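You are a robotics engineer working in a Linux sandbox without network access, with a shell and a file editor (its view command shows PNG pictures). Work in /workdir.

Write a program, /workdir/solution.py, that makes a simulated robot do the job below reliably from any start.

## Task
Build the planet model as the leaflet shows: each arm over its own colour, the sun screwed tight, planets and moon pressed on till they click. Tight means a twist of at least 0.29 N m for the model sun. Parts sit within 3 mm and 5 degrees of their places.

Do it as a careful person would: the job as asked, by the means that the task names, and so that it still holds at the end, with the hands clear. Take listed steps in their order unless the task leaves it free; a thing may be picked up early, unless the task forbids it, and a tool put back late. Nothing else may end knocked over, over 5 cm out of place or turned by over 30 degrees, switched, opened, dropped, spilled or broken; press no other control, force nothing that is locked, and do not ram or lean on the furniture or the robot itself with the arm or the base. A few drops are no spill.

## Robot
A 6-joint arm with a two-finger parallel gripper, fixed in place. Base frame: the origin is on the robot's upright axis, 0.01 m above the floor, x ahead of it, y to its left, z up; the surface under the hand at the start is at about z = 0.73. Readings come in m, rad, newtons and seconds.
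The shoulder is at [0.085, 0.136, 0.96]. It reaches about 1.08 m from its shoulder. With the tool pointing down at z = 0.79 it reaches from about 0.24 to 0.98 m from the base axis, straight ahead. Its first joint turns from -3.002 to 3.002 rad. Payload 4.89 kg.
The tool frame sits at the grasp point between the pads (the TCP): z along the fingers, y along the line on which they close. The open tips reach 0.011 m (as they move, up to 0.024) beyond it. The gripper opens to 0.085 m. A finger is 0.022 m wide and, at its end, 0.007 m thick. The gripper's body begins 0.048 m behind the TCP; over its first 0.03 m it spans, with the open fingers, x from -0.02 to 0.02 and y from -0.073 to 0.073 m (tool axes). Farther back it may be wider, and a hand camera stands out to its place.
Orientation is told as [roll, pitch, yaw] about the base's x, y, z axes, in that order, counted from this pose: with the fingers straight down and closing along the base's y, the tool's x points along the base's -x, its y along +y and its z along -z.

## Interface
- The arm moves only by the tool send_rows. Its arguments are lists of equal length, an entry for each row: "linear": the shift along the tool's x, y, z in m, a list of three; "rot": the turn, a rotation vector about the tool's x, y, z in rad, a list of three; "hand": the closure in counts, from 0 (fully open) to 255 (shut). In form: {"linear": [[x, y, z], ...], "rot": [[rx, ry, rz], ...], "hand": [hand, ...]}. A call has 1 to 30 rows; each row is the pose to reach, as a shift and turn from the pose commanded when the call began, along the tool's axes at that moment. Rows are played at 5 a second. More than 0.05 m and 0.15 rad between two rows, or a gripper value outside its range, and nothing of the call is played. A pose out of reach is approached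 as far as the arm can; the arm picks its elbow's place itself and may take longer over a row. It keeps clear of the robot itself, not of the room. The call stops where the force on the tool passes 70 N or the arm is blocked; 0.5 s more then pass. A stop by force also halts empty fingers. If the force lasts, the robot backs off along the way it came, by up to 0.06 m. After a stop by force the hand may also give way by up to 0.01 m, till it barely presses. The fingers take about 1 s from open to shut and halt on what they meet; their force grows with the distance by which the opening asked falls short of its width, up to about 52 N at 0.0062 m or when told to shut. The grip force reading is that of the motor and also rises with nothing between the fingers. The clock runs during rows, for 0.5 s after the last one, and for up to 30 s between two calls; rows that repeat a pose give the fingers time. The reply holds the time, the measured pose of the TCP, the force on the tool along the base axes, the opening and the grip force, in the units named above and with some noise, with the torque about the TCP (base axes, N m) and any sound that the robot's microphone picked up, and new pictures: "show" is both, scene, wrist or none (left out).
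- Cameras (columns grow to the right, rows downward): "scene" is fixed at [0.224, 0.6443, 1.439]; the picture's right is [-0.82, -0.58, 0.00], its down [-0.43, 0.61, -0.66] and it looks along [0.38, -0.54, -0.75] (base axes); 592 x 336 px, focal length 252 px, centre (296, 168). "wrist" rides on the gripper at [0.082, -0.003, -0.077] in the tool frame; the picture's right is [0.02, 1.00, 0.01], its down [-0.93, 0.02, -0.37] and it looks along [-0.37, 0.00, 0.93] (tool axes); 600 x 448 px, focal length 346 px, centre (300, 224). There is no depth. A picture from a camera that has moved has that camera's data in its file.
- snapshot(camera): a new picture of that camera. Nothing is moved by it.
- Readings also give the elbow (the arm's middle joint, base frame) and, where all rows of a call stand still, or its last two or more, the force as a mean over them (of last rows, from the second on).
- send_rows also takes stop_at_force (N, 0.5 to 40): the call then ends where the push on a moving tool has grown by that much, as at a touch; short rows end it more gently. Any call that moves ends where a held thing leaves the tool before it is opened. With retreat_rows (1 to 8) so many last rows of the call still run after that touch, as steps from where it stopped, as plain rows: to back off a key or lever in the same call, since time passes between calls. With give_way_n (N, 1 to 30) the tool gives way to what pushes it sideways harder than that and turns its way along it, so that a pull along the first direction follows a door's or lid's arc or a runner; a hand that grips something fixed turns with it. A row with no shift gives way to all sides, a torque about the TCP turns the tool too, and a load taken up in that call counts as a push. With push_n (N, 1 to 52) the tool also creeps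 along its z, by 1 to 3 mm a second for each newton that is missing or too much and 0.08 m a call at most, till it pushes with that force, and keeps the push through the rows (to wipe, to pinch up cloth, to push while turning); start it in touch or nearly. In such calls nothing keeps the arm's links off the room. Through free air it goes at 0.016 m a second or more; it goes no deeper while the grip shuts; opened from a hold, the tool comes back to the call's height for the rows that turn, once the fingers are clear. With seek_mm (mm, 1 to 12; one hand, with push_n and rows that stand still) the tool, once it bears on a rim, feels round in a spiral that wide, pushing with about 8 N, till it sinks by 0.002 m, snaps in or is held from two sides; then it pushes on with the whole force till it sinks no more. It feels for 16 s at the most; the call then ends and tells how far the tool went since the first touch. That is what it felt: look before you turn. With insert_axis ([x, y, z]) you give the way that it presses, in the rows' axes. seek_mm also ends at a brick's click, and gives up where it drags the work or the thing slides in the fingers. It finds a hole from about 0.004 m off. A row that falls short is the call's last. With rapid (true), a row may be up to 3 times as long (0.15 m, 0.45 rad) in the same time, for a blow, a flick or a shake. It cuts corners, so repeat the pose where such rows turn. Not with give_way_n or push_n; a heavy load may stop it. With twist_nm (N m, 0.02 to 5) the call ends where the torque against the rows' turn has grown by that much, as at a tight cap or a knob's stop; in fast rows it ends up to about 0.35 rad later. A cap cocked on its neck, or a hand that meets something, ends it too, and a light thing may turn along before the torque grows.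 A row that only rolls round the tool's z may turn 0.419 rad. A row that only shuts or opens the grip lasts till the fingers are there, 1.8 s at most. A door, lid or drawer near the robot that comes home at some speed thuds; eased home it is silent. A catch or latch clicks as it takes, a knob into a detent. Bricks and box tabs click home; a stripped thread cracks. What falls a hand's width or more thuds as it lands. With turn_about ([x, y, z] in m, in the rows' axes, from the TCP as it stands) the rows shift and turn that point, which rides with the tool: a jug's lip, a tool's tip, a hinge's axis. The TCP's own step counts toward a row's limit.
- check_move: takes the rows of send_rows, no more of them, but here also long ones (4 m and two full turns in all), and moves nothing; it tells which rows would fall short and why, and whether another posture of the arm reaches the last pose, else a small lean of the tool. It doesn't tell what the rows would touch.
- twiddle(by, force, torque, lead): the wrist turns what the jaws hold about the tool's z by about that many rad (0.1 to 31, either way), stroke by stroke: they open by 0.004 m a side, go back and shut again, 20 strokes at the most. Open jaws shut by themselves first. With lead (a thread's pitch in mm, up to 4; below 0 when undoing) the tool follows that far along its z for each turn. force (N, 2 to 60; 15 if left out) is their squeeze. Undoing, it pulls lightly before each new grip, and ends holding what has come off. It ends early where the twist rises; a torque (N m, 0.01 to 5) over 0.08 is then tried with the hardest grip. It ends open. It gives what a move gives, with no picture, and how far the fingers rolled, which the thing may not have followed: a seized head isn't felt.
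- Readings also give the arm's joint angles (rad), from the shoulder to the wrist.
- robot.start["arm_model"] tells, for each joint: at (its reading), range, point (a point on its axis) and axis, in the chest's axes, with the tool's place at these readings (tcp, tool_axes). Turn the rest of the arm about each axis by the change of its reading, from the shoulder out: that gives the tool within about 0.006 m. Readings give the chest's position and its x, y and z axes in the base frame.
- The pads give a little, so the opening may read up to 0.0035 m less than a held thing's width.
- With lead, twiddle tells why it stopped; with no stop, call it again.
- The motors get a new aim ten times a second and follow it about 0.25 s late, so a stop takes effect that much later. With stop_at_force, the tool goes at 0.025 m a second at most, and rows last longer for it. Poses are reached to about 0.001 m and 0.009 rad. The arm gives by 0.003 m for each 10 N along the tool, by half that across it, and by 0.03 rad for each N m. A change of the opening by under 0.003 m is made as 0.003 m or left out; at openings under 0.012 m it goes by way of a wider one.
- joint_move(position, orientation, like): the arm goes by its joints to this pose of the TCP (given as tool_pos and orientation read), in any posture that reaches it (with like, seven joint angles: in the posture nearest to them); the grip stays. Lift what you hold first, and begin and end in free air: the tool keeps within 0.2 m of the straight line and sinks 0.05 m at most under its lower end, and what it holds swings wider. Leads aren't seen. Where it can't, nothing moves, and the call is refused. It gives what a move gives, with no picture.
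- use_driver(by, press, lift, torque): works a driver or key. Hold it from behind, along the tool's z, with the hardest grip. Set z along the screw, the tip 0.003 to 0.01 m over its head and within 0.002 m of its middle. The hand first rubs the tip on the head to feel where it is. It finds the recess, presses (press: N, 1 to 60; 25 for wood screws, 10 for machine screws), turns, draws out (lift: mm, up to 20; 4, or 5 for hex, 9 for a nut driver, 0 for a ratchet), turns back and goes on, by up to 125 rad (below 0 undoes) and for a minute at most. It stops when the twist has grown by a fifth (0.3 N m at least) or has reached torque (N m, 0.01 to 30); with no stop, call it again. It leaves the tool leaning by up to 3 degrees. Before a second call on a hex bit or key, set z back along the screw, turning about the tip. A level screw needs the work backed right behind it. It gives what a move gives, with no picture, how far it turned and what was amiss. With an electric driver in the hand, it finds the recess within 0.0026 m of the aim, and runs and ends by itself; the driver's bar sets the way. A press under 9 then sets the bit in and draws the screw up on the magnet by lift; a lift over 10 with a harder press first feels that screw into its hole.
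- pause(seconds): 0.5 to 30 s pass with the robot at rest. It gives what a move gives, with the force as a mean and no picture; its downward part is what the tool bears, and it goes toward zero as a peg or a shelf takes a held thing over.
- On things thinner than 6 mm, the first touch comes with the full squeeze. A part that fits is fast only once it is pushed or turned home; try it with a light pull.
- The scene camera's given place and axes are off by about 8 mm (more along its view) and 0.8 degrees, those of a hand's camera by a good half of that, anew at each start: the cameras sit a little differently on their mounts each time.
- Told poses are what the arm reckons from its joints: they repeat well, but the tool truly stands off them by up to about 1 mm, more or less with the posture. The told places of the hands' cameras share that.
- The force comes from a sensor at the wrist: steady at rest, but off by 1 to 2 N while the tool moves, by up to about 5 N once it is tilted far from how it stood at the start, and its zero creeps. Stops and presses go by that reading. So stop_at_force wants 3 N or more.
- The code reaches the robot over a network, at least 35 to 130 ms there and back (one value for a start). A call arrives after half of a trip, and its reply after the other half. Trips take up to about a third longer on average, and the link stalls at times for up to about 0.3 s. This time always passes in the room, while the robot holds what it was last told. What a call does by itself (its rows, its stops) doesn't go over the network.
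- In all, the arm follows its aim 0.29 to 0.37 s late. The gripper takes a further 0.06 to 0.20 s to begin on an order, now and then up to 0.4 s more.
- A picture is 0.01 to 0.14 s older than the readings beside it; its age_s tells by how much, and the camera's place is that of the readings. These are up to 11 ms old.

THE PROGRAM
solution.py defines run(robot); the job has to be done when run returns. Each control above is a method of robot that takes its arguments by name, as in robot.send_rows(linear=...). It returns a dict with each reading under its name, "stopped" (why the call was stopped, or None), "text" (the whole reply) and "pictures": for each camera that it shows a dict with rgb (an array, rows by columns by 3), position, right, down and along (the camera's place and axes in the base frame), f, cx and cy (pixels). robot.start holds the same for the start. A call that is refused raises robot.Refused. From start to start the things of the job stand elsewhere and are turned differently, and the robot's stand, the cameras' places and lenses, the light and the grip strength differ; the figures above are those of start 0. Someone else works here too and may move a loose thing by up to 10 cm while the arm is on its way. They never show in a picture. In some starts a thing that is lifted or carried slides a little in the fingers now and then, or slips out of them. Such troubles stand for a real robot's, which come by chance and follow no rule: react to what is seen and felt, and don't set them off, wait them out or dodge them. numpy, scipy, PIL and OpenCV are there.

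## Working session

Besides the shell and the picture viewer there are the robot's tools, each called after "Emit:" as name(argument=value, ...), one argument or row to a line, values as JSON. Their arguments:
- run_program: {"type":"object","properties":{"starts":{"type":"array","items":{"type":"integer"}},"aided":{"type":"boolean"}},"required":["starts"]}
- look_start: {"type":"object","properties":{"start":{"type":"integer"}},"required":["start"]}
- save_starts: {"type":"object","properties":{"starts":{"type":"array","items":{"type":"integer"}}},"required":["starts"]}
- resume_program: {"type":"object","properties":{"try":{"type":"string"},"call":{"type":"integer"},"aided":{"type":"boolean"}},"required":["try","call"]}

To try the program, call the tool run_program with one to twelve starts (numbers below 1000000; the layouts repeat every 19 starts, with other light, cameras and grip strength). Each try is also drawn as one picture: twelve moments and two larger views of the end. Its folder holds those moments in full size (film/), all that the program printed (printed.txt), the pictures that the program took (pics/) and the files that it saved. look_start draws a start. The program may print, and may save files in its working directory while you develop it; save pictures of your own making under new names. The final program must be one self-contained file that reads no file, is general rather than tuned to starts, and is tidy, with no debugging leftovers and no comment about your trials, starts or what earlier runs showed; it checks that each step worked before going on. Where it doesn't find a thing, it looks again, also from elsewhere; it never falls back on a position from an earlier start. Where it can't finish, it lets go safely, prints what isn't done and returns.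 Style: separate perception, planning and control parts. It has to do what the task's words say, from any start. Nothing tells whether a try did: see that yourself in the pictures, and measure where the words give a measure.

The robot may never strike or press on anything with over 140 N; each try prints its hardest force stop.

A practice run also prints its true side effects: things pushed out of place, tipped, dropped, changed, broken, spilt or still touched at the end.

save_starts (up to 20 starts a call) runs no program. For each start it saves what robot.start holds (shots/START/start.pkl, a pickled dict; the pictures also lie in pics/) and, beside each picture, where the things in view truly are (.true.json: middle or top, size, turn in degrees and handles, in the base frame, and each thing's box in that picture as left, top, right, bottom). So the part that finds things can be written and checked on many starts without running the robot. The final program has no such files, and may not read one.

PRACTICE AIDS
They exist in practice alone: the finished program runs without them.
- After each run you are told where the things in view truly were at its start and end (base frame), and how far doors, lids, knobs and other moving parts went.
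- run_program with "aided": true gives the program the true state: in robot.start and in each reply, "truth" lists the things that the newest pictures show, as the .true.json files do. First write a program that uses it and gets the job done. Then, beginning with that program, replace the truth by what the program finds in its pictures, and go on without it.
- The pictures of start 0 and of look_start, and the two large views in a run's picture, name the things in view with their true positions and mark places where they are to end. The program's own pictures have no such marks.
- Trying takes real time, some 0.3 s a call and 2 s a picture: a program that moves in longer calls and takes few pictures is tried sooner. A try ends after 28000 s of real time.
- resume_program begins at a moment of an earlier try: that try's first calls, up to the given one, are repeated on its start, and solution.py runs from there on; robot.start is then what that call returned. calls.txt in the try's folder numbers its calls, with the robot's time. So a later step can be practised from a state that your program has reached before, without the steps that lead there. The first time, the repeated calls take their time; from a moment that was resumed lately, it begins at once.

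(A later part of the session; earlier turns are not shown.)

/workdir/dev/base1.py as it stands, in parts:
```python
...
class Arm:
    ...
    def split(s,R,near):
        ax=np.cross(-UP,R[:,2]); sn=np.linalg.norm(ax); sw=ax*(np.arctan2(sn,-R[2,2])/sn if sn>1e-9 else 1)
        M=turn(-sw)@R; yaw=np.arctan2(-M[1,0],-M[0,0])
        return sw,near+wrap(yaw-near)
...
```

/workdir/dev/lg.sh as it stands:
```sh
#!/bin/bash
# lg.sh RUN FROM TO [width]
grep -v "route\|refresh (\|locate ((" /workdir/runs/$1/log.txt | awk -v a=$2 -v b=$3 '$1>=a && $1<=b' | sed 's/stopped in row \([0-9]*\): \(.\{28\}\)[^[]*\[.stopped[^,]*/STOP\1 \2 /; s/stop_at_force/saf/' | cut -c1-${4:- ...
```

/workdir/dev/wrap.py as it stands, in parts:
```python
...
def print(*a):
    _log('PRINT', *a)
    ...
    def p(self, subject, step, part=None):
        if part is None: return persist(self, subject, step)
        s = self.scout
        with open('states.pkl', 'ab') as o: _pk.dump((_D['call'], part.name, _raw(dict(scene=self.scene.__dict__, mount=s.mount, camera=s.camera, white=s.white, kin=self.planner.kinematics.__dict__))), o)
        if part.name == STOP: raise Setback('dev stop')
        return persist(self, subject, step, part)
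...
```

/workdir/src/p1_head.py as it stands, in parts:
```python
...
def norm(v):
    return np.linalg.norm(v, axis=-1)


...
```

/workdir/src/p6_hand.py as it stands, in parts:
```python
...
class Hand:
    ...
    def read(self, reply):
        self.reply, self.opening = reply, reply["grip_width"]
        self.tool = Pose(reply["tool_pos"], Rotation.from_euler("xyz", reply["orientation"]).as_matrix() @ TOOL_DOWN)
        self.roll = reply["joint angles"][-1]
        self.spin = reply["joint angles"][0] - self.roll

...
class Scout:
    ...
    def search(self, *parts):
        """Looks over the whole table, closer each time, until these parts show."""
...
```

```bash
cd /workdir && dev/lg.sh 033_start56 705 800 | cut -c1-250 | grep -v "route\|track_st"
```

```text
 705 1574.6     . 2 255  [0.7106, -0.2021, 0.7826] [-0.002, -0.002, -2.444] F [1.1, 0.2, 0.3] T 0.04 w 0.0173  
 706 1575.8     . 2 255 {'show': 'wrist'} [0.7106, -0.2021, 0.7826] [-0.002, -0.002, -2.444] F [1.1, 0.0, -0.1] T 0.04 w 0.0173  
 706 1575.8 measure_held (Mercury <710.3 -202.4 764.7 y0.0 t0.0> <710.6 -202.1 782.6 y40.0 t179.8> v706 False) -> <710.1 -202.7 764.7 y-0.0 t0.0>  
 707 1577.3     . 4 255  [0.7104, -0.2019, 0.8246] [-0.004, -0.002, -2.444] F [0.0, 1.0, -0.2] T 0.0 w 0.0173  
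 708 1580.0     . 8 255  [0.7178, 0.1372, 0.8251] [-0.007, 0.0, -2.309] F [0.8, 0.5, -1.2] T 0.03 w 0.0173  
 709 1581.5     . 4 255  [0.7177, 0.1373, 0.9962] [-0.007, 0.0, -2.309] F [0.7, 0.9, -0.3] T -0.01 w 0.0173  
 710 1583.3     . 5 255  [0.7231, 0.35, 0.9956] [-0.005, 0.002, -2.225] F [0.6, 0.3, -0.6] T 0.03 w 0.0173  
 711 1584.3     . 1 255  [0.7231, 0.3498, 0.956] [-0.005, 0.003, -2.225] F [-0.3, 1.2, 0.0] T 0.04 w 0.0173  
 712 1585.4     . 2 255 {'show': 'wrist'} [0.7231, 0.3498, 0.9561] [-0.005, 0.003, -2.225] F [-0.1, 1.2, 0.2] T 0.04 w 0.0173  
 712 1585.4 measure_held (Mercury <722.8 349.2 938.2 y12.5 t0.3> <723.1 349.8 956.1 y52.5 t179.7> v712 True) -> <722.7 349.2 938.7 y12.5 t0.3>  
 712 1585.4 measure_pin (grey arm 0 <696.0 307.4 864.7 y57.7 t0.0> v712) -> [0.724  0.3483 0.8865]  
 713 1586.8     . 3 255  [0.7251, 0.3488, 0.923] [-0.005, 0.003, -2.225] F [0.2, 0.8, 0.1] T 0.05 w 0.0173  
 714 1588.7     . 12 255 {'saf': 4} [0.7248, 0.3491, 0.9209] [-0.005, 0.003, -2.225] F [0.5, 1.1, 1.0] T 0.0 w 0.0173 STOP6 the force on the tool change , as far along as the tool got"]
 714 1588.7 lower ( <724.0 348.3 896.2 y12.7 t0.0> 0.0093 4 0.001) -> 0.007292  end<724.4 348.5 903.5 y12.5 t0.3>
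 715 1589.7     . 1 255  [0.7259, 0.3483, 0.9226] [-0.005, 0.002, -2.225] F [0.6, 1.1, -0.3] T 0.01 w 0.0173  
 716 1591.4     . 12 255 {'saf': 4} [0.7258, 0.3484, 0.9209] [-0.005, 0.003, -2.225] F [0.9, 1.2, 0.6] T 0.03 w 0.0173 STOP6 the force on the tool change , as far along as the tool got"]
 716 1591.4 lower ( <724.9 348.3 896.2 y12.7 t0.0> 0.0093 4 0.001) -> 0.007292  end<725.4 347.8 903.5 y12.5 t0.3>
 717 1592.4     . 1 255  [0.7245, 0.3501, 0.923] [-0.005, 0.002, -2.225] F [0.7, 0.7, 0.0] T 0.0 w 0.0173  
 718 1594.3     . 12 255 {'saf': 4} [0.7244, 0.3501, 0.9207] [-0.005, 0.003, -2.225] F [1.0, 1.0, 0.5] T 0.04 w 0.0173 STOP6 the force on the tool change , as far along as the tool got"]
 718 1594.3 lower ( <724.5 349.1 896.2 y12.7 t0.0> 0.0093 4 0.001) -> 0.007092  end<724.0 349.5 903.3 y12.5 t0.3>
 719 1595.3     . 1 255  [0.7244, 0.3501, 0.9228] [-0.005, 0.003, -2.225] F [0.9, 0.5, -0.5] T 0.04 w 0.0173  
 720 1597.0     . 12 255 {'saf': 4} [0.7245, 0.3497, 0.9206] [-0.005, 0.003, -2.225] F [0.6, 1.6, 0.3] T 0.03 w 0.0173 STOP6 the force on the tool change , as far along as the tool got"]
 720 1597.0 lower ( <723.6 349.1 896.2 y12.7 t0.0> 0.0093 4 0.001) -> 0.006992  end<724.1 349.1 903.2 y12.5 t0.3>
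 721 1598.0     . 1 255  [0.7233, 0.3493, 0.9229] [-0.005, 0.003, -2.225] F [0.8, 1.4, -0.2] T 0.0 w 0.0173  
 722 1600.2     . 12 255 {'saf': 4} [0.7228, 0.3498, 0.9188] [-0.005, 0.003, -2.225] F [0.1, 2.7, -0.1] T 0.02 w 0.0173 STOP8 the force on the tool change , as far along as the tool got"]
 722 1600.2 lower ( <723.1 348.3 896.2 y12.7 t0.0> 0.0093 4 0.001) -> 0.005192  end<722.4 349.2 901.4 y12.5 t0.3>
 723 1601.2     . 1 255  [0.7241, 0.3468, 0.923] [-0.005, 0.002, -2.225] F [0.8, 0.9, -0.8] T 0.01 w 0.0173  
 724 1603.0     . 12 255 {'saf': 4} [0.7244, 0.3476, 0.9209] [-0.005, 0.002, -2.225] F [1.0, 1.2, 0.1] T 0.01 w 0.0173 STOP6 the force on the tool change , as far along as the tool got"]
 724 1603.0 lower ( <723.6 347.5 896.2 y12.7 t0.0> 0.0093 4 0.001) -> 0.007293  end<724.0 347.0 903.5 y12.5 t0.3>
 725 1604.0     . 1 255  [0.7243, 0.3476, 0.9231] [-0.005, 0.003, -2.225] F [0.9, 1.0, -0.3] T 0.01 w 0.0173  
 726 1605.8     . 12 255 {'saf': 4} [0.7246, 0.3479, 0.9209] [-0.005, 0.003, -2.225] F [0.8, 1.0, 0.6] T 0.02 w 0.0173 STOP6 the force on the tool change , as far along as the tool got"]
 726 1605.8 lower ( <724.5 347.5 896.2 y12.7 t0.0> 0.0093 4 0.001) -> 0.007292  end<724.2 347.3 903.5 y12.5 t0.3>
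 727 1606.7     . 1 255  [0.7261, 0.3491, 0.9227] [-0.005, 0.002, -2.225] F [0.9, 0.2, -0.2] T 0.0 w 0.0173  
 728 1608.6     . 12 255 {'saf': 4} [0.7263, 0.3492, 0.9208] [-0.005, 0.003, -2.225] F [0.3, 1.5, 0.0] T 0.02 w 0.0173 STOP6 the force on the tool change , as far along as the tool got"]
 728 1608.6 lower ( <725.8 348.3 896.2 y12.7 t0.0> 0.0093 4 0.001) -> 0.007192  end<725.9 348.6 903.4 y12.5 t0.3>
 729 1609.6     . 1 255  [0.7253, 0.3494, 0.9231] [-0.005, 0.002, -2.225] F [0.3, 1.1, -0.3] T 0.0 w 0.0173  
 730 1611.5     . 12 255 {'saf': 4} [0.726, 0.3499, 0.9208] [-0.005, 0.003, -2.225] F [0.6, 1.3, -0.5] T 0.02 w 0.0173 STOP7 the force on the tool change , as far along as the tool got"]
 730 1611.5 lower ( <725.5 349.4 896.2 y12.7 t0.0> 0.0093 4 0.001) -> 0.007192  end<725.6 349.3 903.4 y12.5 t0.3>
 731 1612.5     . 1 255  [0.7249, 0.3503, 0.9228] [-0.005, 0.002, -2.225] F [0.2, 1.3, -0.6] T 0.02 w 0.0173  
 732 1614.4     . 12 255 {'saf': 4} [0.7248, 0.3503, 0.9206] [-0.005, 0.003, -2.225] F [0.3, 1.3, -0.2] T 0.02 w 0.0173 STOP7 the force on the tool change , as far along as the tool got"]
 732 1614.4 lower ( <724.6 350.0 896.2 y12.7 t0.0> 0.0093 4 0.001) -> 0.006992  end<724.4 349.7 903.2 y12.5 t0.3>
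 733 1615.4     . 1 255  [0.7238, 0.3508, 0.9228] [-0.005, 0.003, -2.225] F [0.4, 0.9, -0.4] T -0.01 w 0.0173  
 734 1617.5     . 12 255 {'saf': 4} [0.7234, 0.3507, 0.9189] [-0.005, 0.002, -2.225] F [-0.2, 1.3, 0.4] T 0.04 w 0.0173 STOP8 the force on the tool change , as far along as the tool got"]
 734 1617.5 lower ( <723.5 350.0 896.2 y12.7 t0.0> 0.0093 4 0.001) -> 0.005293  end<723.0 350.1 901.5 y12.5 t0.3>
 735 1618.4     . 1 255  [0.7235, 0.3507, 0.9232] [-0.005, 0.003, -2.225] F [0.7, 0.9, -1.1] T 0.01 w 0.0173  
 736 1620.7     . 12 255 {'saf': 4} [0.7232, 0.3509, 0.9184] [-0.005, 0.002, -2.225] F [0.6, 0.8, -0.1] T 0.0 w 0.0173 STOP8 the force on the tool change , as far along as the tool got"]
 736 1620.7 lower ( <722.6 349.4 896.2 y12.7 t0.0> 0.0093 4 0.001) -> 0.004793  end<722.8 350.3 901.0 y12.5 t0.3>
 737 1623.3     . 9 255 {'saf': 6} [0.723, 0.3504, 0.9146] [-0.005, 0.003, -2.225] F [0.8, 1.4, 1.9] T 0.01 w 0.0173 STOP9 the force on the tool change , as far along as the tool got"]
 738 1625.4     . 6 255 {'saf': 9} [0.723, 0.3503, 0.9146] [-0.005, 0.003, -2.225] F [0.8, 0.9, 2.8] T 0.02 w 0.0173 STOP6 the force on the tool change , as far along as the tool got"]
 739 1627.6     . 7 255 {'saf': 12} [0.7229, 0.3502, 0.9139] [-0.005, 0.005, -2.225] F [-1.2, 0.1, 12.5] T 0.01 w 0.0173  
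 740 1629.7     . 7 255 {'saf': 16} [0.7229, 0.3502, 0.9139] [-0.003, 0.007, -2.225] F [-4.2, -1.2, 25.9] T 0.0 w 0.0173  
 741 1632.3     . 9 255 {'saf': 22} [0.723, 0.3502, 0.9138] [-0.004, 0.011, -2.225] F [-7.2, -2.1, 41.3] T 0.0 w 0.0173  
 742 1635.2     . 11 255 {'saf': 30} [0.723, 0.3501, 0.9137] [-0.003, 0.022, -2.225] F [-10.0, -2.7, 61.0] T 0.02 w 0.0173  
 743 1637.0     . 14 255 {'saf': 40} [0.7232, 0.35, 0.9138] [-0.007, 0.022, -2.225] F [-3.9, -0.7, 7.5] T -0.01 w 0.0173 stopped in row 6: the force on the tool passed its limit at 72 N (the  ['stops 
 744 1638.6     . 4 255  [0.7244, 0.3505, 0.9544] [-0.01, 0.025, -2.225] F [0.9, 1.4, -0.4] T 0.01 w 0.0173  ['stops so far: 1, the hardest at 72 N']
 744 1638.6 PRINT Mercury: it doesn't click
 744 1638.6 > set_down ( T61)
 745 1640.4     . 5 255  [0.6216, 0.4765, 0.8755] [0.002, 0.004, -1.922] F [0.6, 0.0, -0.2] T 0.03 w 0.0173  ['stops so far: 1, the hardest at 72 N']
 746 1641.6     . 2 255  [0.6217, 0.4764, 0.8242] [-0.002, 0.002, -1.921] F [0.0, 0.7, -0.2] T 0.04 w 0.0173  ['stops so far: 1, the hardest at 72 N']
 747 1642.7     . 2 255 {'show': 'wrist'} [0.6217, 0.4764, 0.8244] [-0.002, 0.002, -1.921] F [0.0, 0.6, -0.3] T 0.04 w 0.0173  ['stops so far: 1, the hardest at 72 N']
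 747 1642.7 measure_held (Mercury <621.6 475.7 807.0 y30.0 t0.2> <621.7 476.4 824.4 y69.9 t179.8> v747 True) -> <621.7 475.7 806.7 y30.0 t0.2>  
 748 1644.1     . 3 255  [0.6218, 0.4764, 0.7886] [-0.002, 0.002, -1.921] F [0.6, 0.9, 0.2] T 0.02 w 0.0173  ['stops so far: 1, the hardest at 72 N']
 749 1646.2     . 6 255 {'saf': 3} [0.6217, 0.4765, 0.7832] [-0.002, 0.002, -1.921] F [1.4, 1.3, 1.0] T 0.04 w 0.0173 stopped in row 6: the force on the tool changed by as much as was aske ['stops so 
 749 1646.2 lower ( <621.1 475.1 765.2 y30.0 t0.0> 0.006 3 0.0015) -> 0.0002584  end<621.7 475.8 765.5 y30.0 t0.2>
 750 1647.6     . 2 167  [0.6217, 0.4765, 0.7832] [-0.002, 0.002, -1.921] F [1.0, 1.2, 0.6] T 0.05 w 0.0296  ['stops so far: 1, the hardest at 72 N']
 751 1649.1     . 4 167  [0.6216, 0.4761, 0.825] [-0.002, 0.002, -1.921] F [0.3, 1.4, -0.6] T 0.01 w 0.0296  ['stops so far: 1, the hardest at 72 N']
 752 1650.3     . 2 167  [0.6217, 0.4761, 0.8749] [-0.002, 0.002, -1.921] F [0.5, 0.0, -0.4] T 0.01 w 0.0296  ['stops so far: 1, the hardest at 72 N']
 753 1652.4     . 6 167  [0.6845, 0.2675, 1.032] [0.016, 0.466, -1.918] F [0.4, 0.6, -1.6] T 0.0 w 0.0296  ['stops so far: 1, the hardest at 72 N']
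 754 1653.6     . 2 167 {'show': 'wrist'} [0.6844, 0.2678, 1.0318] [0.016, 0.466, -1.918] F [0.5, 0.2, -1.7] T 0.01 w 0.0296  ['stops so far: 1, the hardest at 72 N']
 754 1653.6 > install ( Mercury)
 755 1656.3     . 9 167  [0.62, 0.493, 0.8753] [0.004, -0.635, -1.951] F [1.3, 2.3, 0.5] T -0.01 w 0.0296  ['stops so far: 1, the hardest at 72 N']
 756 1657.5     . 2 167  [0.635, 0.5057, 0.8278] [0.002, -0.635, -1.951] F [1.3, 2.5, 0.2] T 0.03 w 0.0296  ['stops so far: 1, the hardest at 72 N']
 757 1658.7     . 2 167 {'show': 'wrist'} [0.635, 0.5058, 0.8278] [0.002, -0.635, -1.951] F [1.2, 2.3, 0.2] T 0.02 w 0.0296  ['stops so far: 1, the hardest at 72 N']
 758 1662.9     . 17 167  [0.5943, 0.4923, 0.8283] [0.007, -0.634, -0.459] F [1.6, -0.2, -0.1] T 0.0 w 0.0296  ['stops so far: 1, the hardest at 72 N']
 759 1664.1     . 2 167 {'show': 'wrist'} [0.5942, 0.4923, 0.8281] [0.007, -0.634, -0.459] F [1.6, -0.3, -0.1] T 0.01 w 0.0296  ['stops so far: 1, the hardest at 72 N']
 760 1668.5     . 18 167  [0.6155, 0.4646, 0.8329] [0.01, -0.342, 1.205] F [0.4, 0.4, -0.8] T 0.02 w 0.0296  ['stops so far: 1, the hardest at 72 N']
 761 1669.7     . 2 167 {'show': 'wrist'} [0.6154, 0.4647, 0.8329] [0.012, -0.342, 1.203] F [0.4, 0.4, -1.0] T 0.01 w 0.0296  ['stops so far: 1, the hardest at 72 N']
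 761 1669.7 identify ( Mercury (v757 v759 v761)) -> True  0.50
 762 1670.8     . 1 167  [0.615, 0.4646, 0.8454] [0.012, -0.342, 1.203] F [0.0, 0.3, -1.4] T -0.02 w 0.0296  ['stops so far: 1, the hardest at 72 N']
 763 1674.2     . 13 167  [0.6757, 0.4784, 0.8587] [0.47, -0.203, 2.162] F [0.6, 1.9, -0.5] T 0.13 w 0.0296  ['stops so far: 1, the hardest at 72 N']
 764 1675.3     . 2 167 {'show': 'wrist'} [0.6756, 0.4784, 0.8584] [0.471, -0.203, 2.163] F [0.7, 2.1, 0.2] T 0.15 w 0.0296  ['stops so far: 1, the hardest at 72 N']
 765 1678.9     . 13 167  [0.5884, 0.4925, 0.8358] [0.267, 0.366, -3.091] F [1.2, 0.4, -0.3] T -0.01 w 0.0296  ['stops so far: 1, the hardest at 72 N']
 766 1680.1     . 2 167 {'show': 'wrist'} [0.5885, 0.4926, 0.8358] [0.267, 0.366, -3.091] F [0.8, 1.0, -0.4] T -0.03 w 0.0296  ['stops so far: 1, the hardest at 72 N']
 766 1680.1 orient_ball (Mercury <622.4 475.3 765.0 y30.0 t0.2> (v757 v759 v761 v764 v766) <711.5 223.3 755.5 y-86.2 t0.0> False) -> (<622.4 475.3 765.0 y0.0 t0.0> None)  
 766 1680.1 inspect ( Mercury) -> <622.4 475.3 765.0 y0.0 t0.0>  
 766 1680.1 grasp ( Mercury T24 3.169) -> (<0.0 0.0 17.6 y-80.1 t174.0> 0.01756 0.02956 [0. 0. 1.])  
 766 1680.1 > pick ( Mercury (<0.0 0.0 17.6 y-80.1 t174.0> 0.01756 0.02956 [0. 0. 1.]))
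 767 1682.2     . 2 167  [0.5885, 0.4926, 0.8358] [0.267, 0.366, -3.091] F [1.0, 0.5, -0.1] T -0.02 w 0.0296  ['stops so far: 1, the hardest at 72 N']
 768 1685.6     . 13 167  [0.6223, 0.4772, 0.8245] [0.0, 0.1, 1.745] F [0.9, 1.4, -0.1] T -0.02 w 0.0296  ['stops so far: 1, the hardest at 72 N']
 769 1686.8     . 2 167 {'show': 'wrist'} [0.622, 0.4774, 0.825] [0.002, 0.1, 1.747] F [0.8, 1.8, -0.4] T -0.01 w 0.0296  ['stops so far: 1, the hardest at 72 N']
 769 1686.8 confirm (Mercury <622.4 475.3 765.0 y0.0 t0.0> v769) -> <622.4 475.3 765.0 y0.0 t0.0>  
 770 1689.3     . 9 167 {'saf': 5} [0.6221, 0.4773, 0.7829] [0.002, 0.1, 1.747] F [0.7, 1.0, 0.3] T 0.02 w 0.0296  ['stops so far: 1, the hardest at 72 N']
 771 1691.1     . 2 255  [0.6221, 0.4773, 0.7829] [0.002, 0.1, 1.747] F [0.5, 1.1, 0.4] T 0.02 w 0.0176  ['stops so far: 1, the hardest at 72 N']
 772 1692.3     . 2 255 {'show': 'wrist'} [0.6221, 0.4773, 0.7829] [0.002, 0.1, 1.747] F [0.7, 0.9, 0.2] T 0.01 w 0.0176  ['stops so far: 1, the hardest at 72 N']
 772 1692.3 measure_held (Mercury <622.4 475.3 765.0 y-0.0 t0.0> <622.1 477.3 782.9 y-79.9 t174.3> v772 False) -> <622.1 475.3 765.0 y-0.0 t0.0>  
 773 1693.8     . 4 255  [0.6219, 0.4777, 0.8255] [0.002, 0.1, 1.747] F [0.5, 1.1, 0.1] T 0.01 w 0.0176  ['stops so far: 1, the hardest at 72 N']
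 774 1694.9     . 1 255  [0.6417, 0.4531, 0.8256] [0.002, 0.098, 1.689] F [0.8, 0.7, -0.2] T 0.02 w 0.0176  ['stops so far: 1, the hardest at 72 N']
 775 1696.4     . 4 255  [0.6415, 0.4528, 0.9957] [0.003, 0.096, 1.688] F [1.0, 1.0, 0.7] T 0.01 w 0.0176  ['stops so far: 1, the hardest at 72 N']
 776 1697.9     . 3 255  [0.7239, 0.3513, 0.9956] [0.003, 0.096, 1.447] F [0.5, 0.9, 0.4] T 0.03 w 0.0176  ['stops so far: 1, the hardest at 72 N']
 777 1698.9     . 1 255  [0.7239, 0.3516, 0.9564] [0.003, 0.096, 1.447] F [0.7, 0.8, 0.3] T 0.0 w 0.0176  ['stops so far: 1, the hardest at 72 N']
 778 1700.0     . 2 255 {'show': 'wrist'} [0.7237, 0.3516, 0.9565] [0.003, 0.096, 1.447] F [0.6, 0.7, -0.1] T 0.01 w 0.0176  ['stops so far: 1, the hardest at 72 N']
 778 1700.0 measure_held (Mercury <723.0 349.7 938.6 y-17.2 t0.2> <723.7 351.6 956.5 y-97.1 t174.5> v778 True) -> <723.4 349.7 937.8 y-17.2 t0.2>  
 778 1700.0 measure_pin (grey arm 0 <696.9 307.5 864.7 y57.5 t0.0> v778) -> [0.724  0.3493 0.8865]  
 779 1701.4     . 3 255  [0.7241, 0.3517, 0.9244] [0.003, 0.096, 1.447] F [0.2, 0.9, 0.3] T 0.06 w 0.0176  ['stops so far: 1, the hardest at 72 N']
 780 1704.6     . 12 255 {'saf': 4} [0.724, 0.3516, 0.9151] [0.002, 0.096, 1.447] F [-0.2, 0.8, 3.8] T 0.02 w 0.0176  ['stops so far: 1, the hardest at 72 N']
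 780 1704.6 lower ( <724.0 349.3 896.2 y-17.5 t0.0> 0.0093 4 0.001) -> 0.0002  end<723.7 349.7 896.4 y-17.2 t0.2>
 781 1706.2     . 4 255 {'saf': 6} [0.7239, 0.3515, 0.9139] [0.002, 0.096, 1.447] F [-1.7, 0.7, 7.7] T 0.02 w 0.0176  ['heard: snap', 'stops so far: 1, the hardest at 72 N']
 782 1707.9     . 2 167  [0.7239, 0.3515, 0.9139] [0.003, 0.096, 1.447] F [0.2, 1.6, -0.5] T 0.02 w 0.0301  ['stops so far: 1, the hardest at 72 N']
 783 1709.5     . 4 167  [0.7238, 0.3512, 0.9515] [0.003, 0.096, 1.447] F [1.0, 0.8, -0.4] T 0.0 w 0.0301  ['stops so far: 1, the hardest at 72 N']
 784 1710.5     . 1 167  [0.724, 0.3514, 0.9953] [0.002, 0.096, 1.447] F [0.4, 1.4, 0.2] T 0.04 w 0.0301  ['stops so far: 1, the hardest at 72 N']
 785 1711.6     . 2 167  [0.7181, 0.3197, 1.0354] [0.014, -0.038, 1.454] F [0.4, 0.4, 0.1] T 0.0 w 0.0301  ['stops so far: 1, the hardest at 72 N']
 786 1712.8     . 2 167 {'show': 'wrist'} [0.7181, 0.3198, 1.0355] [0.014, -0.038, 1.454] F [0.5, 1.0, 0.2] T 0.0 w 0.0301  ['stops so far: 1, the hardest at 72 N']
 786 1712.8 shows_mounted (Mercury <723.9 349.5 896.2 y57.5 t0.0> 0 v786) -> True  
 786 1712.8 > install ( Venus)
 787 1717.1     . 13 167  [0.7471, -0.2125, 0.8279] [0.005, -0.639, 1.464] F [0.4, -0.1, -1.3] T 0.01 w 0.0301  ['stops so far: 1, the hardest at 72 N']
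 788 1719.2     . 2 167 {'show': 'wrist'} [0.7465, -0.2135, 0.8279] [0.005, -0.639, 1.464] F [0.8, -0.2, -1.1] T 0.05 w 0.0301  ['stops so far: 1, the hardest at 72 N']
 789 1724.3     . 21 167  [0.7133, -0.139, 0.8362] [-0.403, -0.557, -0.101] F [0.9, 1.0, 0.5] T -0.11 w 0.0301  ['stops so far: 1, the hardest at 72 N']
 790 1725.4     . 2 167 {'show': 'wrist'} [0.7133, -0.1391, 0.8362] [-0.403, -0.555, -0.099] F [1.3, 1.0, 0.4] T -0.13 w 0.0301  ['stops so far: 1, the hardest at 72 N']
 791 1730.2     . 20 167  [0.7994, -0.1483, 0.8356] [-0.41, -0.559, -1.786] F [1.0, 2.8, 0.3] T 0.17 w 0.0301  ['stops so far: 1, the hardest at 72 N']
 792 1731.4     . 2 167 {'show': 'wrist'} [0.7995, -0.1483, 0.8358] [-0.41, -0.559, -1.786] F [0.9, 2.9, 0.2] T 0.19 w 0.0301  ['stops so far: 1, the hardest at 72 N']
 792 1731.4 identify ( Venus (v788 v790 v792)) -> True  0.62
 792 1731.4 orient_ball (Venus <751.3 -181.9 766.9 y0.0 t0.0> (v788 v790 v792) <711.5 223.3 755.5 y-86.2 t0.0> True) -> (<751.3 -181.9 766.9 y0.0 t0.0> None)  
 792 1731.4 inspect ( Venus) -> <751.3 -181.9 766.9 y0.0 t0.0>  
 792 1731.4 grasp ( Venus T24 -2.03) -> (<0.0 0.0 17.4 y100.0 t180.0> 0.02164 0.03364 [0. 0. 1.])  
 792 1731.4 > pick ( Venus (<0.0 0.0 17.4 y100.0 t180.0> 0.02164 0.03364 [0. 0. 1.]))
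 793 1733.0     . 2 154  [0.7995, -0.1483, 0.8358] [-0.41, -0.559, -1.786] F [0.9, 2.9, 0.4] T 0.19 w 0.0339  ['stops so far: 1, the hardest at 72 N']
 794 1735.5     . 9 154  [0.7516, -0.182, 0.8266] [0.002, 0.002, -1.394] F [0.6, 1.3, -0.3] T 0.03 w 0.0339  ['stops so far: 1, the hardest at 72 N']
 795 1736.7     . 2 154 {'show': 'wrist'} [0.7515, -0.1819, 0.8264] [0.0, 0.002, -1.394] F [0.5, 1.4, -0.4] T 0.02 w 0.0339  ['stops so far: 1, the hardest at 72 N']
 795 1736.7 confirm (Venus <751.3 -181.9 766.9 y0.0 t0.0> v795) -> <751.6 -182.3 766.9 y0.0 t0.0>  
 796 1739.3     . 9 154 {'saf': 5} [0.752, -0.1822, 0.7841] [0.0, 0.002, -1.394] F [-0.1, 1.1, 0.2] T 0.06 w 0.0339  ['stops so far: 1, the hardest at 72 N']
 797 1741.0     . 2 255  [0.752, -0.1822, 0.7842] [0.0, 0.002, -1.394] F [0.4, 0.6, -0.1] T 0.06 w 0.0208  ['stops so far: 1, the hardest at 72 N']
 798 1742.2     . 2 255 {'show': 'wrist'} [0.752, -0.1822, 0.7842] [0.0, 0.002, -1.394] F [-0.1, 0.8, 0.2] T 0.06 w 0.0208  ['stops so far: 1, the hardest at 72 N']
 798 1742.2 measure_held (Venus <752.0 -182.2 766.9 y-0.0 t0.0> <752.0 -182.2 784.2 y100.1 t179.9> v798 False) -> <751.8 -182.3 766.9 y-0.0 t0.0>  
 799 1743.8     . 4 255  [0.7524, -0.1827, 0.8264] [0.0, 0.002, -1.394] F [0.3, 0.8, -0.7] T 0.0 w 0.0208  ['stops so far: 1, the hardest at 72 N']
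 800 1746.2     . 8 255  [0.7524, 0.1496, 0.8269] [0.0, 0.004, -1.239] F [0.9, 1.1, -0.2] T 0.03 w 0.0208  ['stops so far: 1, the hardest at 72 N']
```

```bash
cd /workdir && dev/lg.sh 033_start56 396 413 | cut -c1-250 | grep -v "route"; dev/lg.sh 033_start62 258 274 | cut -c1-250 | grep -v "route"
```

```text
 396  890.6     . 2 148  [0.5029, 0.3875, 0.8403] [0.887, 0.354, -0.531] F [1.1, -0.8, -1.9] T 0.09 w 0.036  
 397  893.2     . 9 148  [0.5266, 0.4645, 0.8223] [0.019, -0.024, -0.915] F [0.9, 0.2, -0.4] T 0.01 w 0.036  
 398  894.4     . 2 148 {'show': 'wrist'} [0.5267, 0.4645, 0.8223] [0.021, -0.024, -0.915] F [0.8, 0.1, -0.2] T 0.01 w 0.036  
 398  894.4 confirm (sleeve <527.8 464.7 755.1 y57.3 t1.8> v398) -> <528.0 464.6 755.1 y57.3 t1.8>  
 399  897.0     . 9 148 {'saf': 5} [0.5274, 0.4648, 0.7797] [0.021, -0.024, -0.915] F [0.5, 0.0, -0.4] T 0.01 w 0.036  
 400  898.7     . 2 255  [0.5274, 0.4647, 0.7797] [0.021, -0.024, -0.915] F [0.8, -0.2, -0.1] T 0.01 w 0.0237  
 401  899.9     . 2 255 {'show': 'wrist'} [0.5274, 0.4647, 0.7797] [0.021, -0.024, -0.915] F [0.8, -0.1, -0.1] T 0.02 w 0.0237  
 401  899.9 measure_held (sleeve <528.0 464.6 755.1 y57.3 t1.8> <527.4 464.7 779.7 y127.6 t178.2> v401 False) -> <529.0 464.5 755.1 y57.1 t1.2>  
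 402  901.5     . 4 255  [0.5271, 0.4643, 0.8211] [0.021, -0.024, -0.915] F [0.8, 0.3, -0.9] T 0.0 w 0.0237  
 403  902.6     . 1 255  [0.5517, 0.4412, 0.8209] [0.021, -0.023, -1.014] F [0.1, 1.1, -0.7] T 0.01 w 0.0237  
 404  903.9     . 3 255  [0.552, 0.4416, 0.9151] [0.021, -0.025, -1.013] F [0.6, 0.2, -0.8] T -0.01 w 0.0237  
 405  905.7     . 5 255  [0.7014, 0.3046, 0.9551] [0.009, -0.012, -1.642] F [-0.2, 1.1, -1.7] T 0.02 w 0.0237  
 406  906.9     . 2 255 {'show': 'wrist'} [0.7013, 0.3048, 0.955] [0.009, -0.014, -1.641] F [-0.4, 1.2, -1.7] T 0.02 w 0.0237  
 406  906.9 measure_held (sleeve <702.0 303.8 930.4 y15.5 t0.4> <701.3 304.8 955.0 y86.0 t179.0> v406 True) -> <702.0 303.8 929.6 y11.1 t0.9>  
 406  906.9 track_stand (<701.5 302.7 755.5 y15.2 t0.0> v406) -> <701.8 303.2 755.5 y15.1 t0.0>  
 407  908.3     . 2 255  [0.7012, 0.3038, 0.9378] [0.012, -0.032, -1.567] F [0.6, 0.1, -0.7] T 0.03 w 0.0237  
 408  910.6     . 8 255 {'saf': 9, 'give_way_n': 2} [0.7014, 0.3033, 0.91] [0.014, -0.033, -1.571] F [0.3, 0.3, 0.5] T -0.02 w 0.0237 STOP8 the force on the tool change , as far along as the tool got"
 408  910.6 lower ( <701.8 303.2 876.6 y15.1 t0.0> 0.03585 9 0.005) -> 0.008065  end<702.3 301.9 884.6 y15.1 t0.4>
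 409  911.5     . 1 255  [0.7012, 0.3034, 0.91] [0.023, -0.035, -1.571] F [1.3, 0.9, -0.7] T 0.01 w 0.0237  
 410  912.7     . 3 255 {'saf': 9, 'give_way_n': 2} [0.7012, 0.3034, 0.91] [0.023, -0.037, -1.571] F [0.7, 0.4, 0.6] T -0.02 w 0.0237 STOP3 the force on the tool change , as far along as the tool got"
 410  912.7 lower ( <702.3 301.9 876.6 y15.1 t0.4> 0.008065 9 0.005) -> 0.00808  end<702.3 301.9 884.6 y15.1 t0.9>
 411  913.6     . 1 255  [0.701, 0.3035, 0.91] [0.03, -0.038, -1.571] F [0.1, 0.7, -0.7] T 0.01 w 0.0237  
 412  914.8     . 3 255 {'saf': 9, 'give_way_n': 2} [0.701, 0.3035, 0.91] [0.032, -0.04, -1.572] F [-0.2, 0.3, 1.7] T -0.05 w 0.0237 STOP3 the force on the tool change , as far along as the tool got"]
 412  914.8 lower ( <702.3 301.9 876.6 y15.1 t0.9> 0.00808 9 0.005) -> 0.008096  end<702.4 301.9 884.7 y15.1 t1.5>
 413  916.4     . 4 255  [0.6991, 0.3037, 0.9557] [0.042, -0.042, -1.571] F [1.0, 0.3, -1.6] T 0.0 w 0.0237  
 413  916.4 PRINT sleeve: it doesn't go down the post
 413  916.4 > set_down ( T61)
 258  551.4     . 6 150  [0.7239, 0.3354, 0.8768] [-0.019, 0.107, 1.922] F [0.2, -0.4, 0.6] T 0.0 w 0.0351  
 259  552.6     . 2 150  [0.7242, 0.3357, 0.825] [-0.019, 0.107, 1.922] F [0.4, 0.1, 1.2] T 0.0 w 0.0351  
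 260  553.7     . 2 150 {'show': 'wrist'} [0.7242, 0.3359, 0.825] [-0.019, 0.105, 1.922] F [0.0, 0.2, 1.3] T 0.0 w 0.0351  
 260  553.7 confirm (sleeve <726.2 335.1 756.5 y70.1 t1.0> v260) -> <726.4 335.1 756.5 y70.2 t1.0>  
 261  556.3     . 9 150 {'saf': 5} [0.7253, 0.3365, 0.7828] [-0.019, 0.107, 1.922] F [0.6, 0.1, 1.0] T -0.01 w 0.0351  
 262  558.1     . 2 255  [0.7252, 0.3365, 0.7827] [-0.019, 0.107, 1.922] F [0.0, -0.1, 0.7] T 0.0 w 0.0232  
 263  559.2     . 2 255 {'show': 'wrist'} [0.7252, 0.3365, 0.7827] [-0.019, 0.107, 1.922] F [0.2, 0.1, 0.8] T 0.0 w 0.0232  
 263  559.2 measure_held (sleeve <726.2 335.0 756.5 y70.2 t1.0> <725.2 336.5 782.7 y-69.9 t173.8> v263 False) -> <725.9 335.1 756.5 y70.2 t1.1>  
 264  560.9     . 4 255  [0.724, 0.3359, 0.8241] [-0.019, 0.107, 1.922] F [0.2, -0.2, -0.1] T -0.01 w 0.0232  
 265  562.3     . 3 255  [0.7237, 0.3357, 0.9165] [-0.019, 0.105, 1.922] F [0.2, -0.1, 0.1] T -0.02 w 0.0232  
 266  563.8     . 4 255  [0.719, 0.1911, 0.9533] [0.002, 0.099, 2.351] F [0.3, 0.0, 0.5] T 0.0 w 0.0229  
 267  565.0     . 2 255 {'show': 'wrist'} [0.7192, 0.1907, 0.9535] [0.002, 0.099, 2.349] F [0.3, 0.2, 0.3] T -0.01 w 0.0229  
 267  565.0 measure_held (sleeve <719.9 189.5 927.3 y94.5 t0.2> <719.2 190.7 953.5 y-45.4 t174.3> v267 True) -> <719.9 189.6 926.7 y94.8 t0.8>  
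 267  565.0 track_stand (<720.3 189.6 756.7 y4.5 t0.0> v267) -> <720.3 189.6 756.7 y4.5 t0.0>  
 268  566.4     . 2 255  [0.7196, 0.1904, 0.9358] [0.002, 0.086, 2.34] F [0.6, 0.1, 0.5] T -0.01 w 0.0229  
 269  568.6     . 8 255 {'saf': 9, 'give_way_n': 2} [0.72, 0.1904, 0.9096] [0.002, 0.086, 2.338] F [0.2, -0.3, 2.5] T -0.04 w 0.0229 STOP8 the force on the tool change , as far along as the tool got"]
 269  568.6 lower ( <720.3 189.6 874.3 y94.5 t0.0> 0.03495 9 0.005) -> 0.00841  end<720.5 189.5 882.7 y94.2 t0.2>
 270  569.5     . 1 255  [0.72, 0.1904, 0.9096] [0.002, 0.086, 2.332] F [0.5, -0.5, 0.8] T 0.0 w 0.0229  
 271  570.7     . 3 255 {'saf': 9, 'give_way_n': 2} [0.72, 0.1904, 0.9095] [0.002, 0.086, 2.33] F [0.4, -0.6, 2.3] T -0.04 w 0.0229 STOP3 the force on the tool change , as far along as the tool got"]
 271  570.7 lower ( <720.5 189.5 874.3 y94.2 t0.2> 0.00841 9 0.005) -> 0.00831  end<720.4 189.5 882.6 y93.7 t0.2>
 272  571.6     . 1 255  [0.72, 0.1904, 0.9094] [0.002, 0.086, 2.321] F [0.2, -0.5, 1.0] T 0.01 w 0.0229  
 273  572.8     . 3 255 {'saf': 9, 'give_way_n': 2} [0.72, 0.1904, 0.9094] [0.002, 0.086, 2.321] F [0.3, -0.4, 2.2] T -0.03 w 0.0229 STOP3 the force on the tool change , as far along as the tool got"]
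 273  572.8 lower ( <720.4 189.5 874.3 y93.7 t0.2> 0.00831 9 0.005) -> 0.00821  end<720.4 189.5 882.5 y93.2 t0.2>
 274  574.3     . 4 255  [0.7199, 0.1904, 0.9538] [0.002, 0.086, 2.313] F [0.4, 0.0, 0.1] T -0.03 w 0.0229  
 274  574.3 PRINT sleeve: it doesn't go down the post
 274  574.3 > set_down ( T61)
```

```bash
cd /workdir/dev && cat > slips.py <<'E'
import re,glob,sys,numpy as np
for f in sorted(glob.glob('/workdir/runs/0[1-9]*/log.txt')):
    L=open(f).read().split('\n')
    if any(' DROP ' in l or 'FLIP' in l for l in L): continue
    for i,l in enumerate(L):
        m=re.search(r'PRINT (.*): it slipped',l)
        if not m: continue
        n=m.group(1)
        j=max(k for k in range(i) if '> pick' in L[k])
        n=re.search(r'pick \( (.*?) \(',L[j]).group(1)
        rows=[x for x in L[j:i] if '   . ' in x and x.split()[4]=='255']
        def pos(x): return np.array(eval(re.search(r'(\[[-\d., ]+\])',x).group(1)))
        t0=float(rows[0].split()[1]); p0=pos(rows[0]); p=pos(rows[-1]); t=float(rows[-1].split()[1])
        path=sum(np.linalg.norm(pos(a)-pos(b)) for a,b in zip(rows,rows[1:]))
        nx=[x for x in L[i:] if 'inspect ( '+n+')' in x]
        q=nx and np.array([float(v) for v in re.search(r'<(\S+) (\S+) (\S+) y\S+ t([\d.]+)',nx[0]).groups()])
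        v=pos(rows[-1])-pos(rows[-2])
        print(f[14:-8],l.split()[0],n,'calls',len(rows),'dt %.1f'%(t-t0),'path %.0f'%(path*1e3),'h %.0f'%((p-p0)[2]*1e3),'lastmove',(v*1e3).round(),'moved',(q[:2]-p[:2]*1e3).round() if nx else None,q[3] if nx else '')
E
python slips.py
```

```text
021_start2 104 brown arm calls 4 dt 4.0 path 143 h 109 lastmove [-15. -44.  14.] moved [12. 39.] 0.9
023_start0 484 moon calls 3 dt 2.4 path 41 h 41 lastmove [ 0.  0. 41.] moved [ 40. -22.] 70.9
023_start3 84 teal arm calls 3 dt 2.6 path 42 h 42 lastmove [-0. -0. 42.] moved [0. 2.] 0.6
023_start4 66 blue arm calls 4 dt 4.6 path 258 h 138 lastmove [-184.  -59.   96.] moved [63. 28.] 1.3
023_start4 212 orange arm calls 5 dt 6.5 path 274 h 142 lastmove [-146.  -91.   47.] moved [36. 41.] 1.0
023_start8 102 blue arm calls 4 dt 3.4 path 48 h 48 lastmove [0. 0. 6.] moved [ 0. -6.] 0.4
027_start35 128 brown arm calls 3 dt 2.8 path 42 h 42 lastmove [-0.  0. 42.] moved [ 9. -6.] 1.1
027_start41 163 brown arm calls 3 dt 2.6 path 42 h 42 lastmove [-0. -0. 42.] moved [1. 0.] 0.8
027_start42 417 Uranus calls 4 dt 4.2 path 113 h 46 lastmove [43. 56.  4.] moved [ -8. -46.] 121.9
027_start42 576 Neptune calls 5 dt 6.0 path 307 h 128 lastmove [ 0. -1. 70.] moved [-0.  0.] 0.0
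032_start44 123 teal arm calls 3 dt 2.4 path 42 h 42 lastmove [ 1.  0. 42.] moved [-2. -2.] 1.3
032_start54 188 green arm calls 4 dt 4.3 path 117 h 66 lastmove [36. 60. 24.] moved [14. -6.] 14.7
033_start56 92 teal arm calls 3 dt 3.0 path 42 h 42 lastmove [ 0.  1. 42.] moved [-0. -6.] 0.3
033_start56 236 red arm calls 4 dt 4.4 path 109 h 41 lastmove [ 26. -62.  -1.] moved [13.  1.] 0.5
033_start58 438 moon calls 3 dt 2.7 path 42 h 42 lastmove [ 0.  0. 42.] moved [-2.  6.] 67.0
033_start61 64 blue arm calls 3 dt 2.8 path 43 h 42 lastmove [ 0. -1. 42.] moved [-2. -3.] 0.4
033_start67 257 yellow arm calls 4 dt 3.5 path 49 h 41 lastmove [ 2. -8. -0.] moved None 
```

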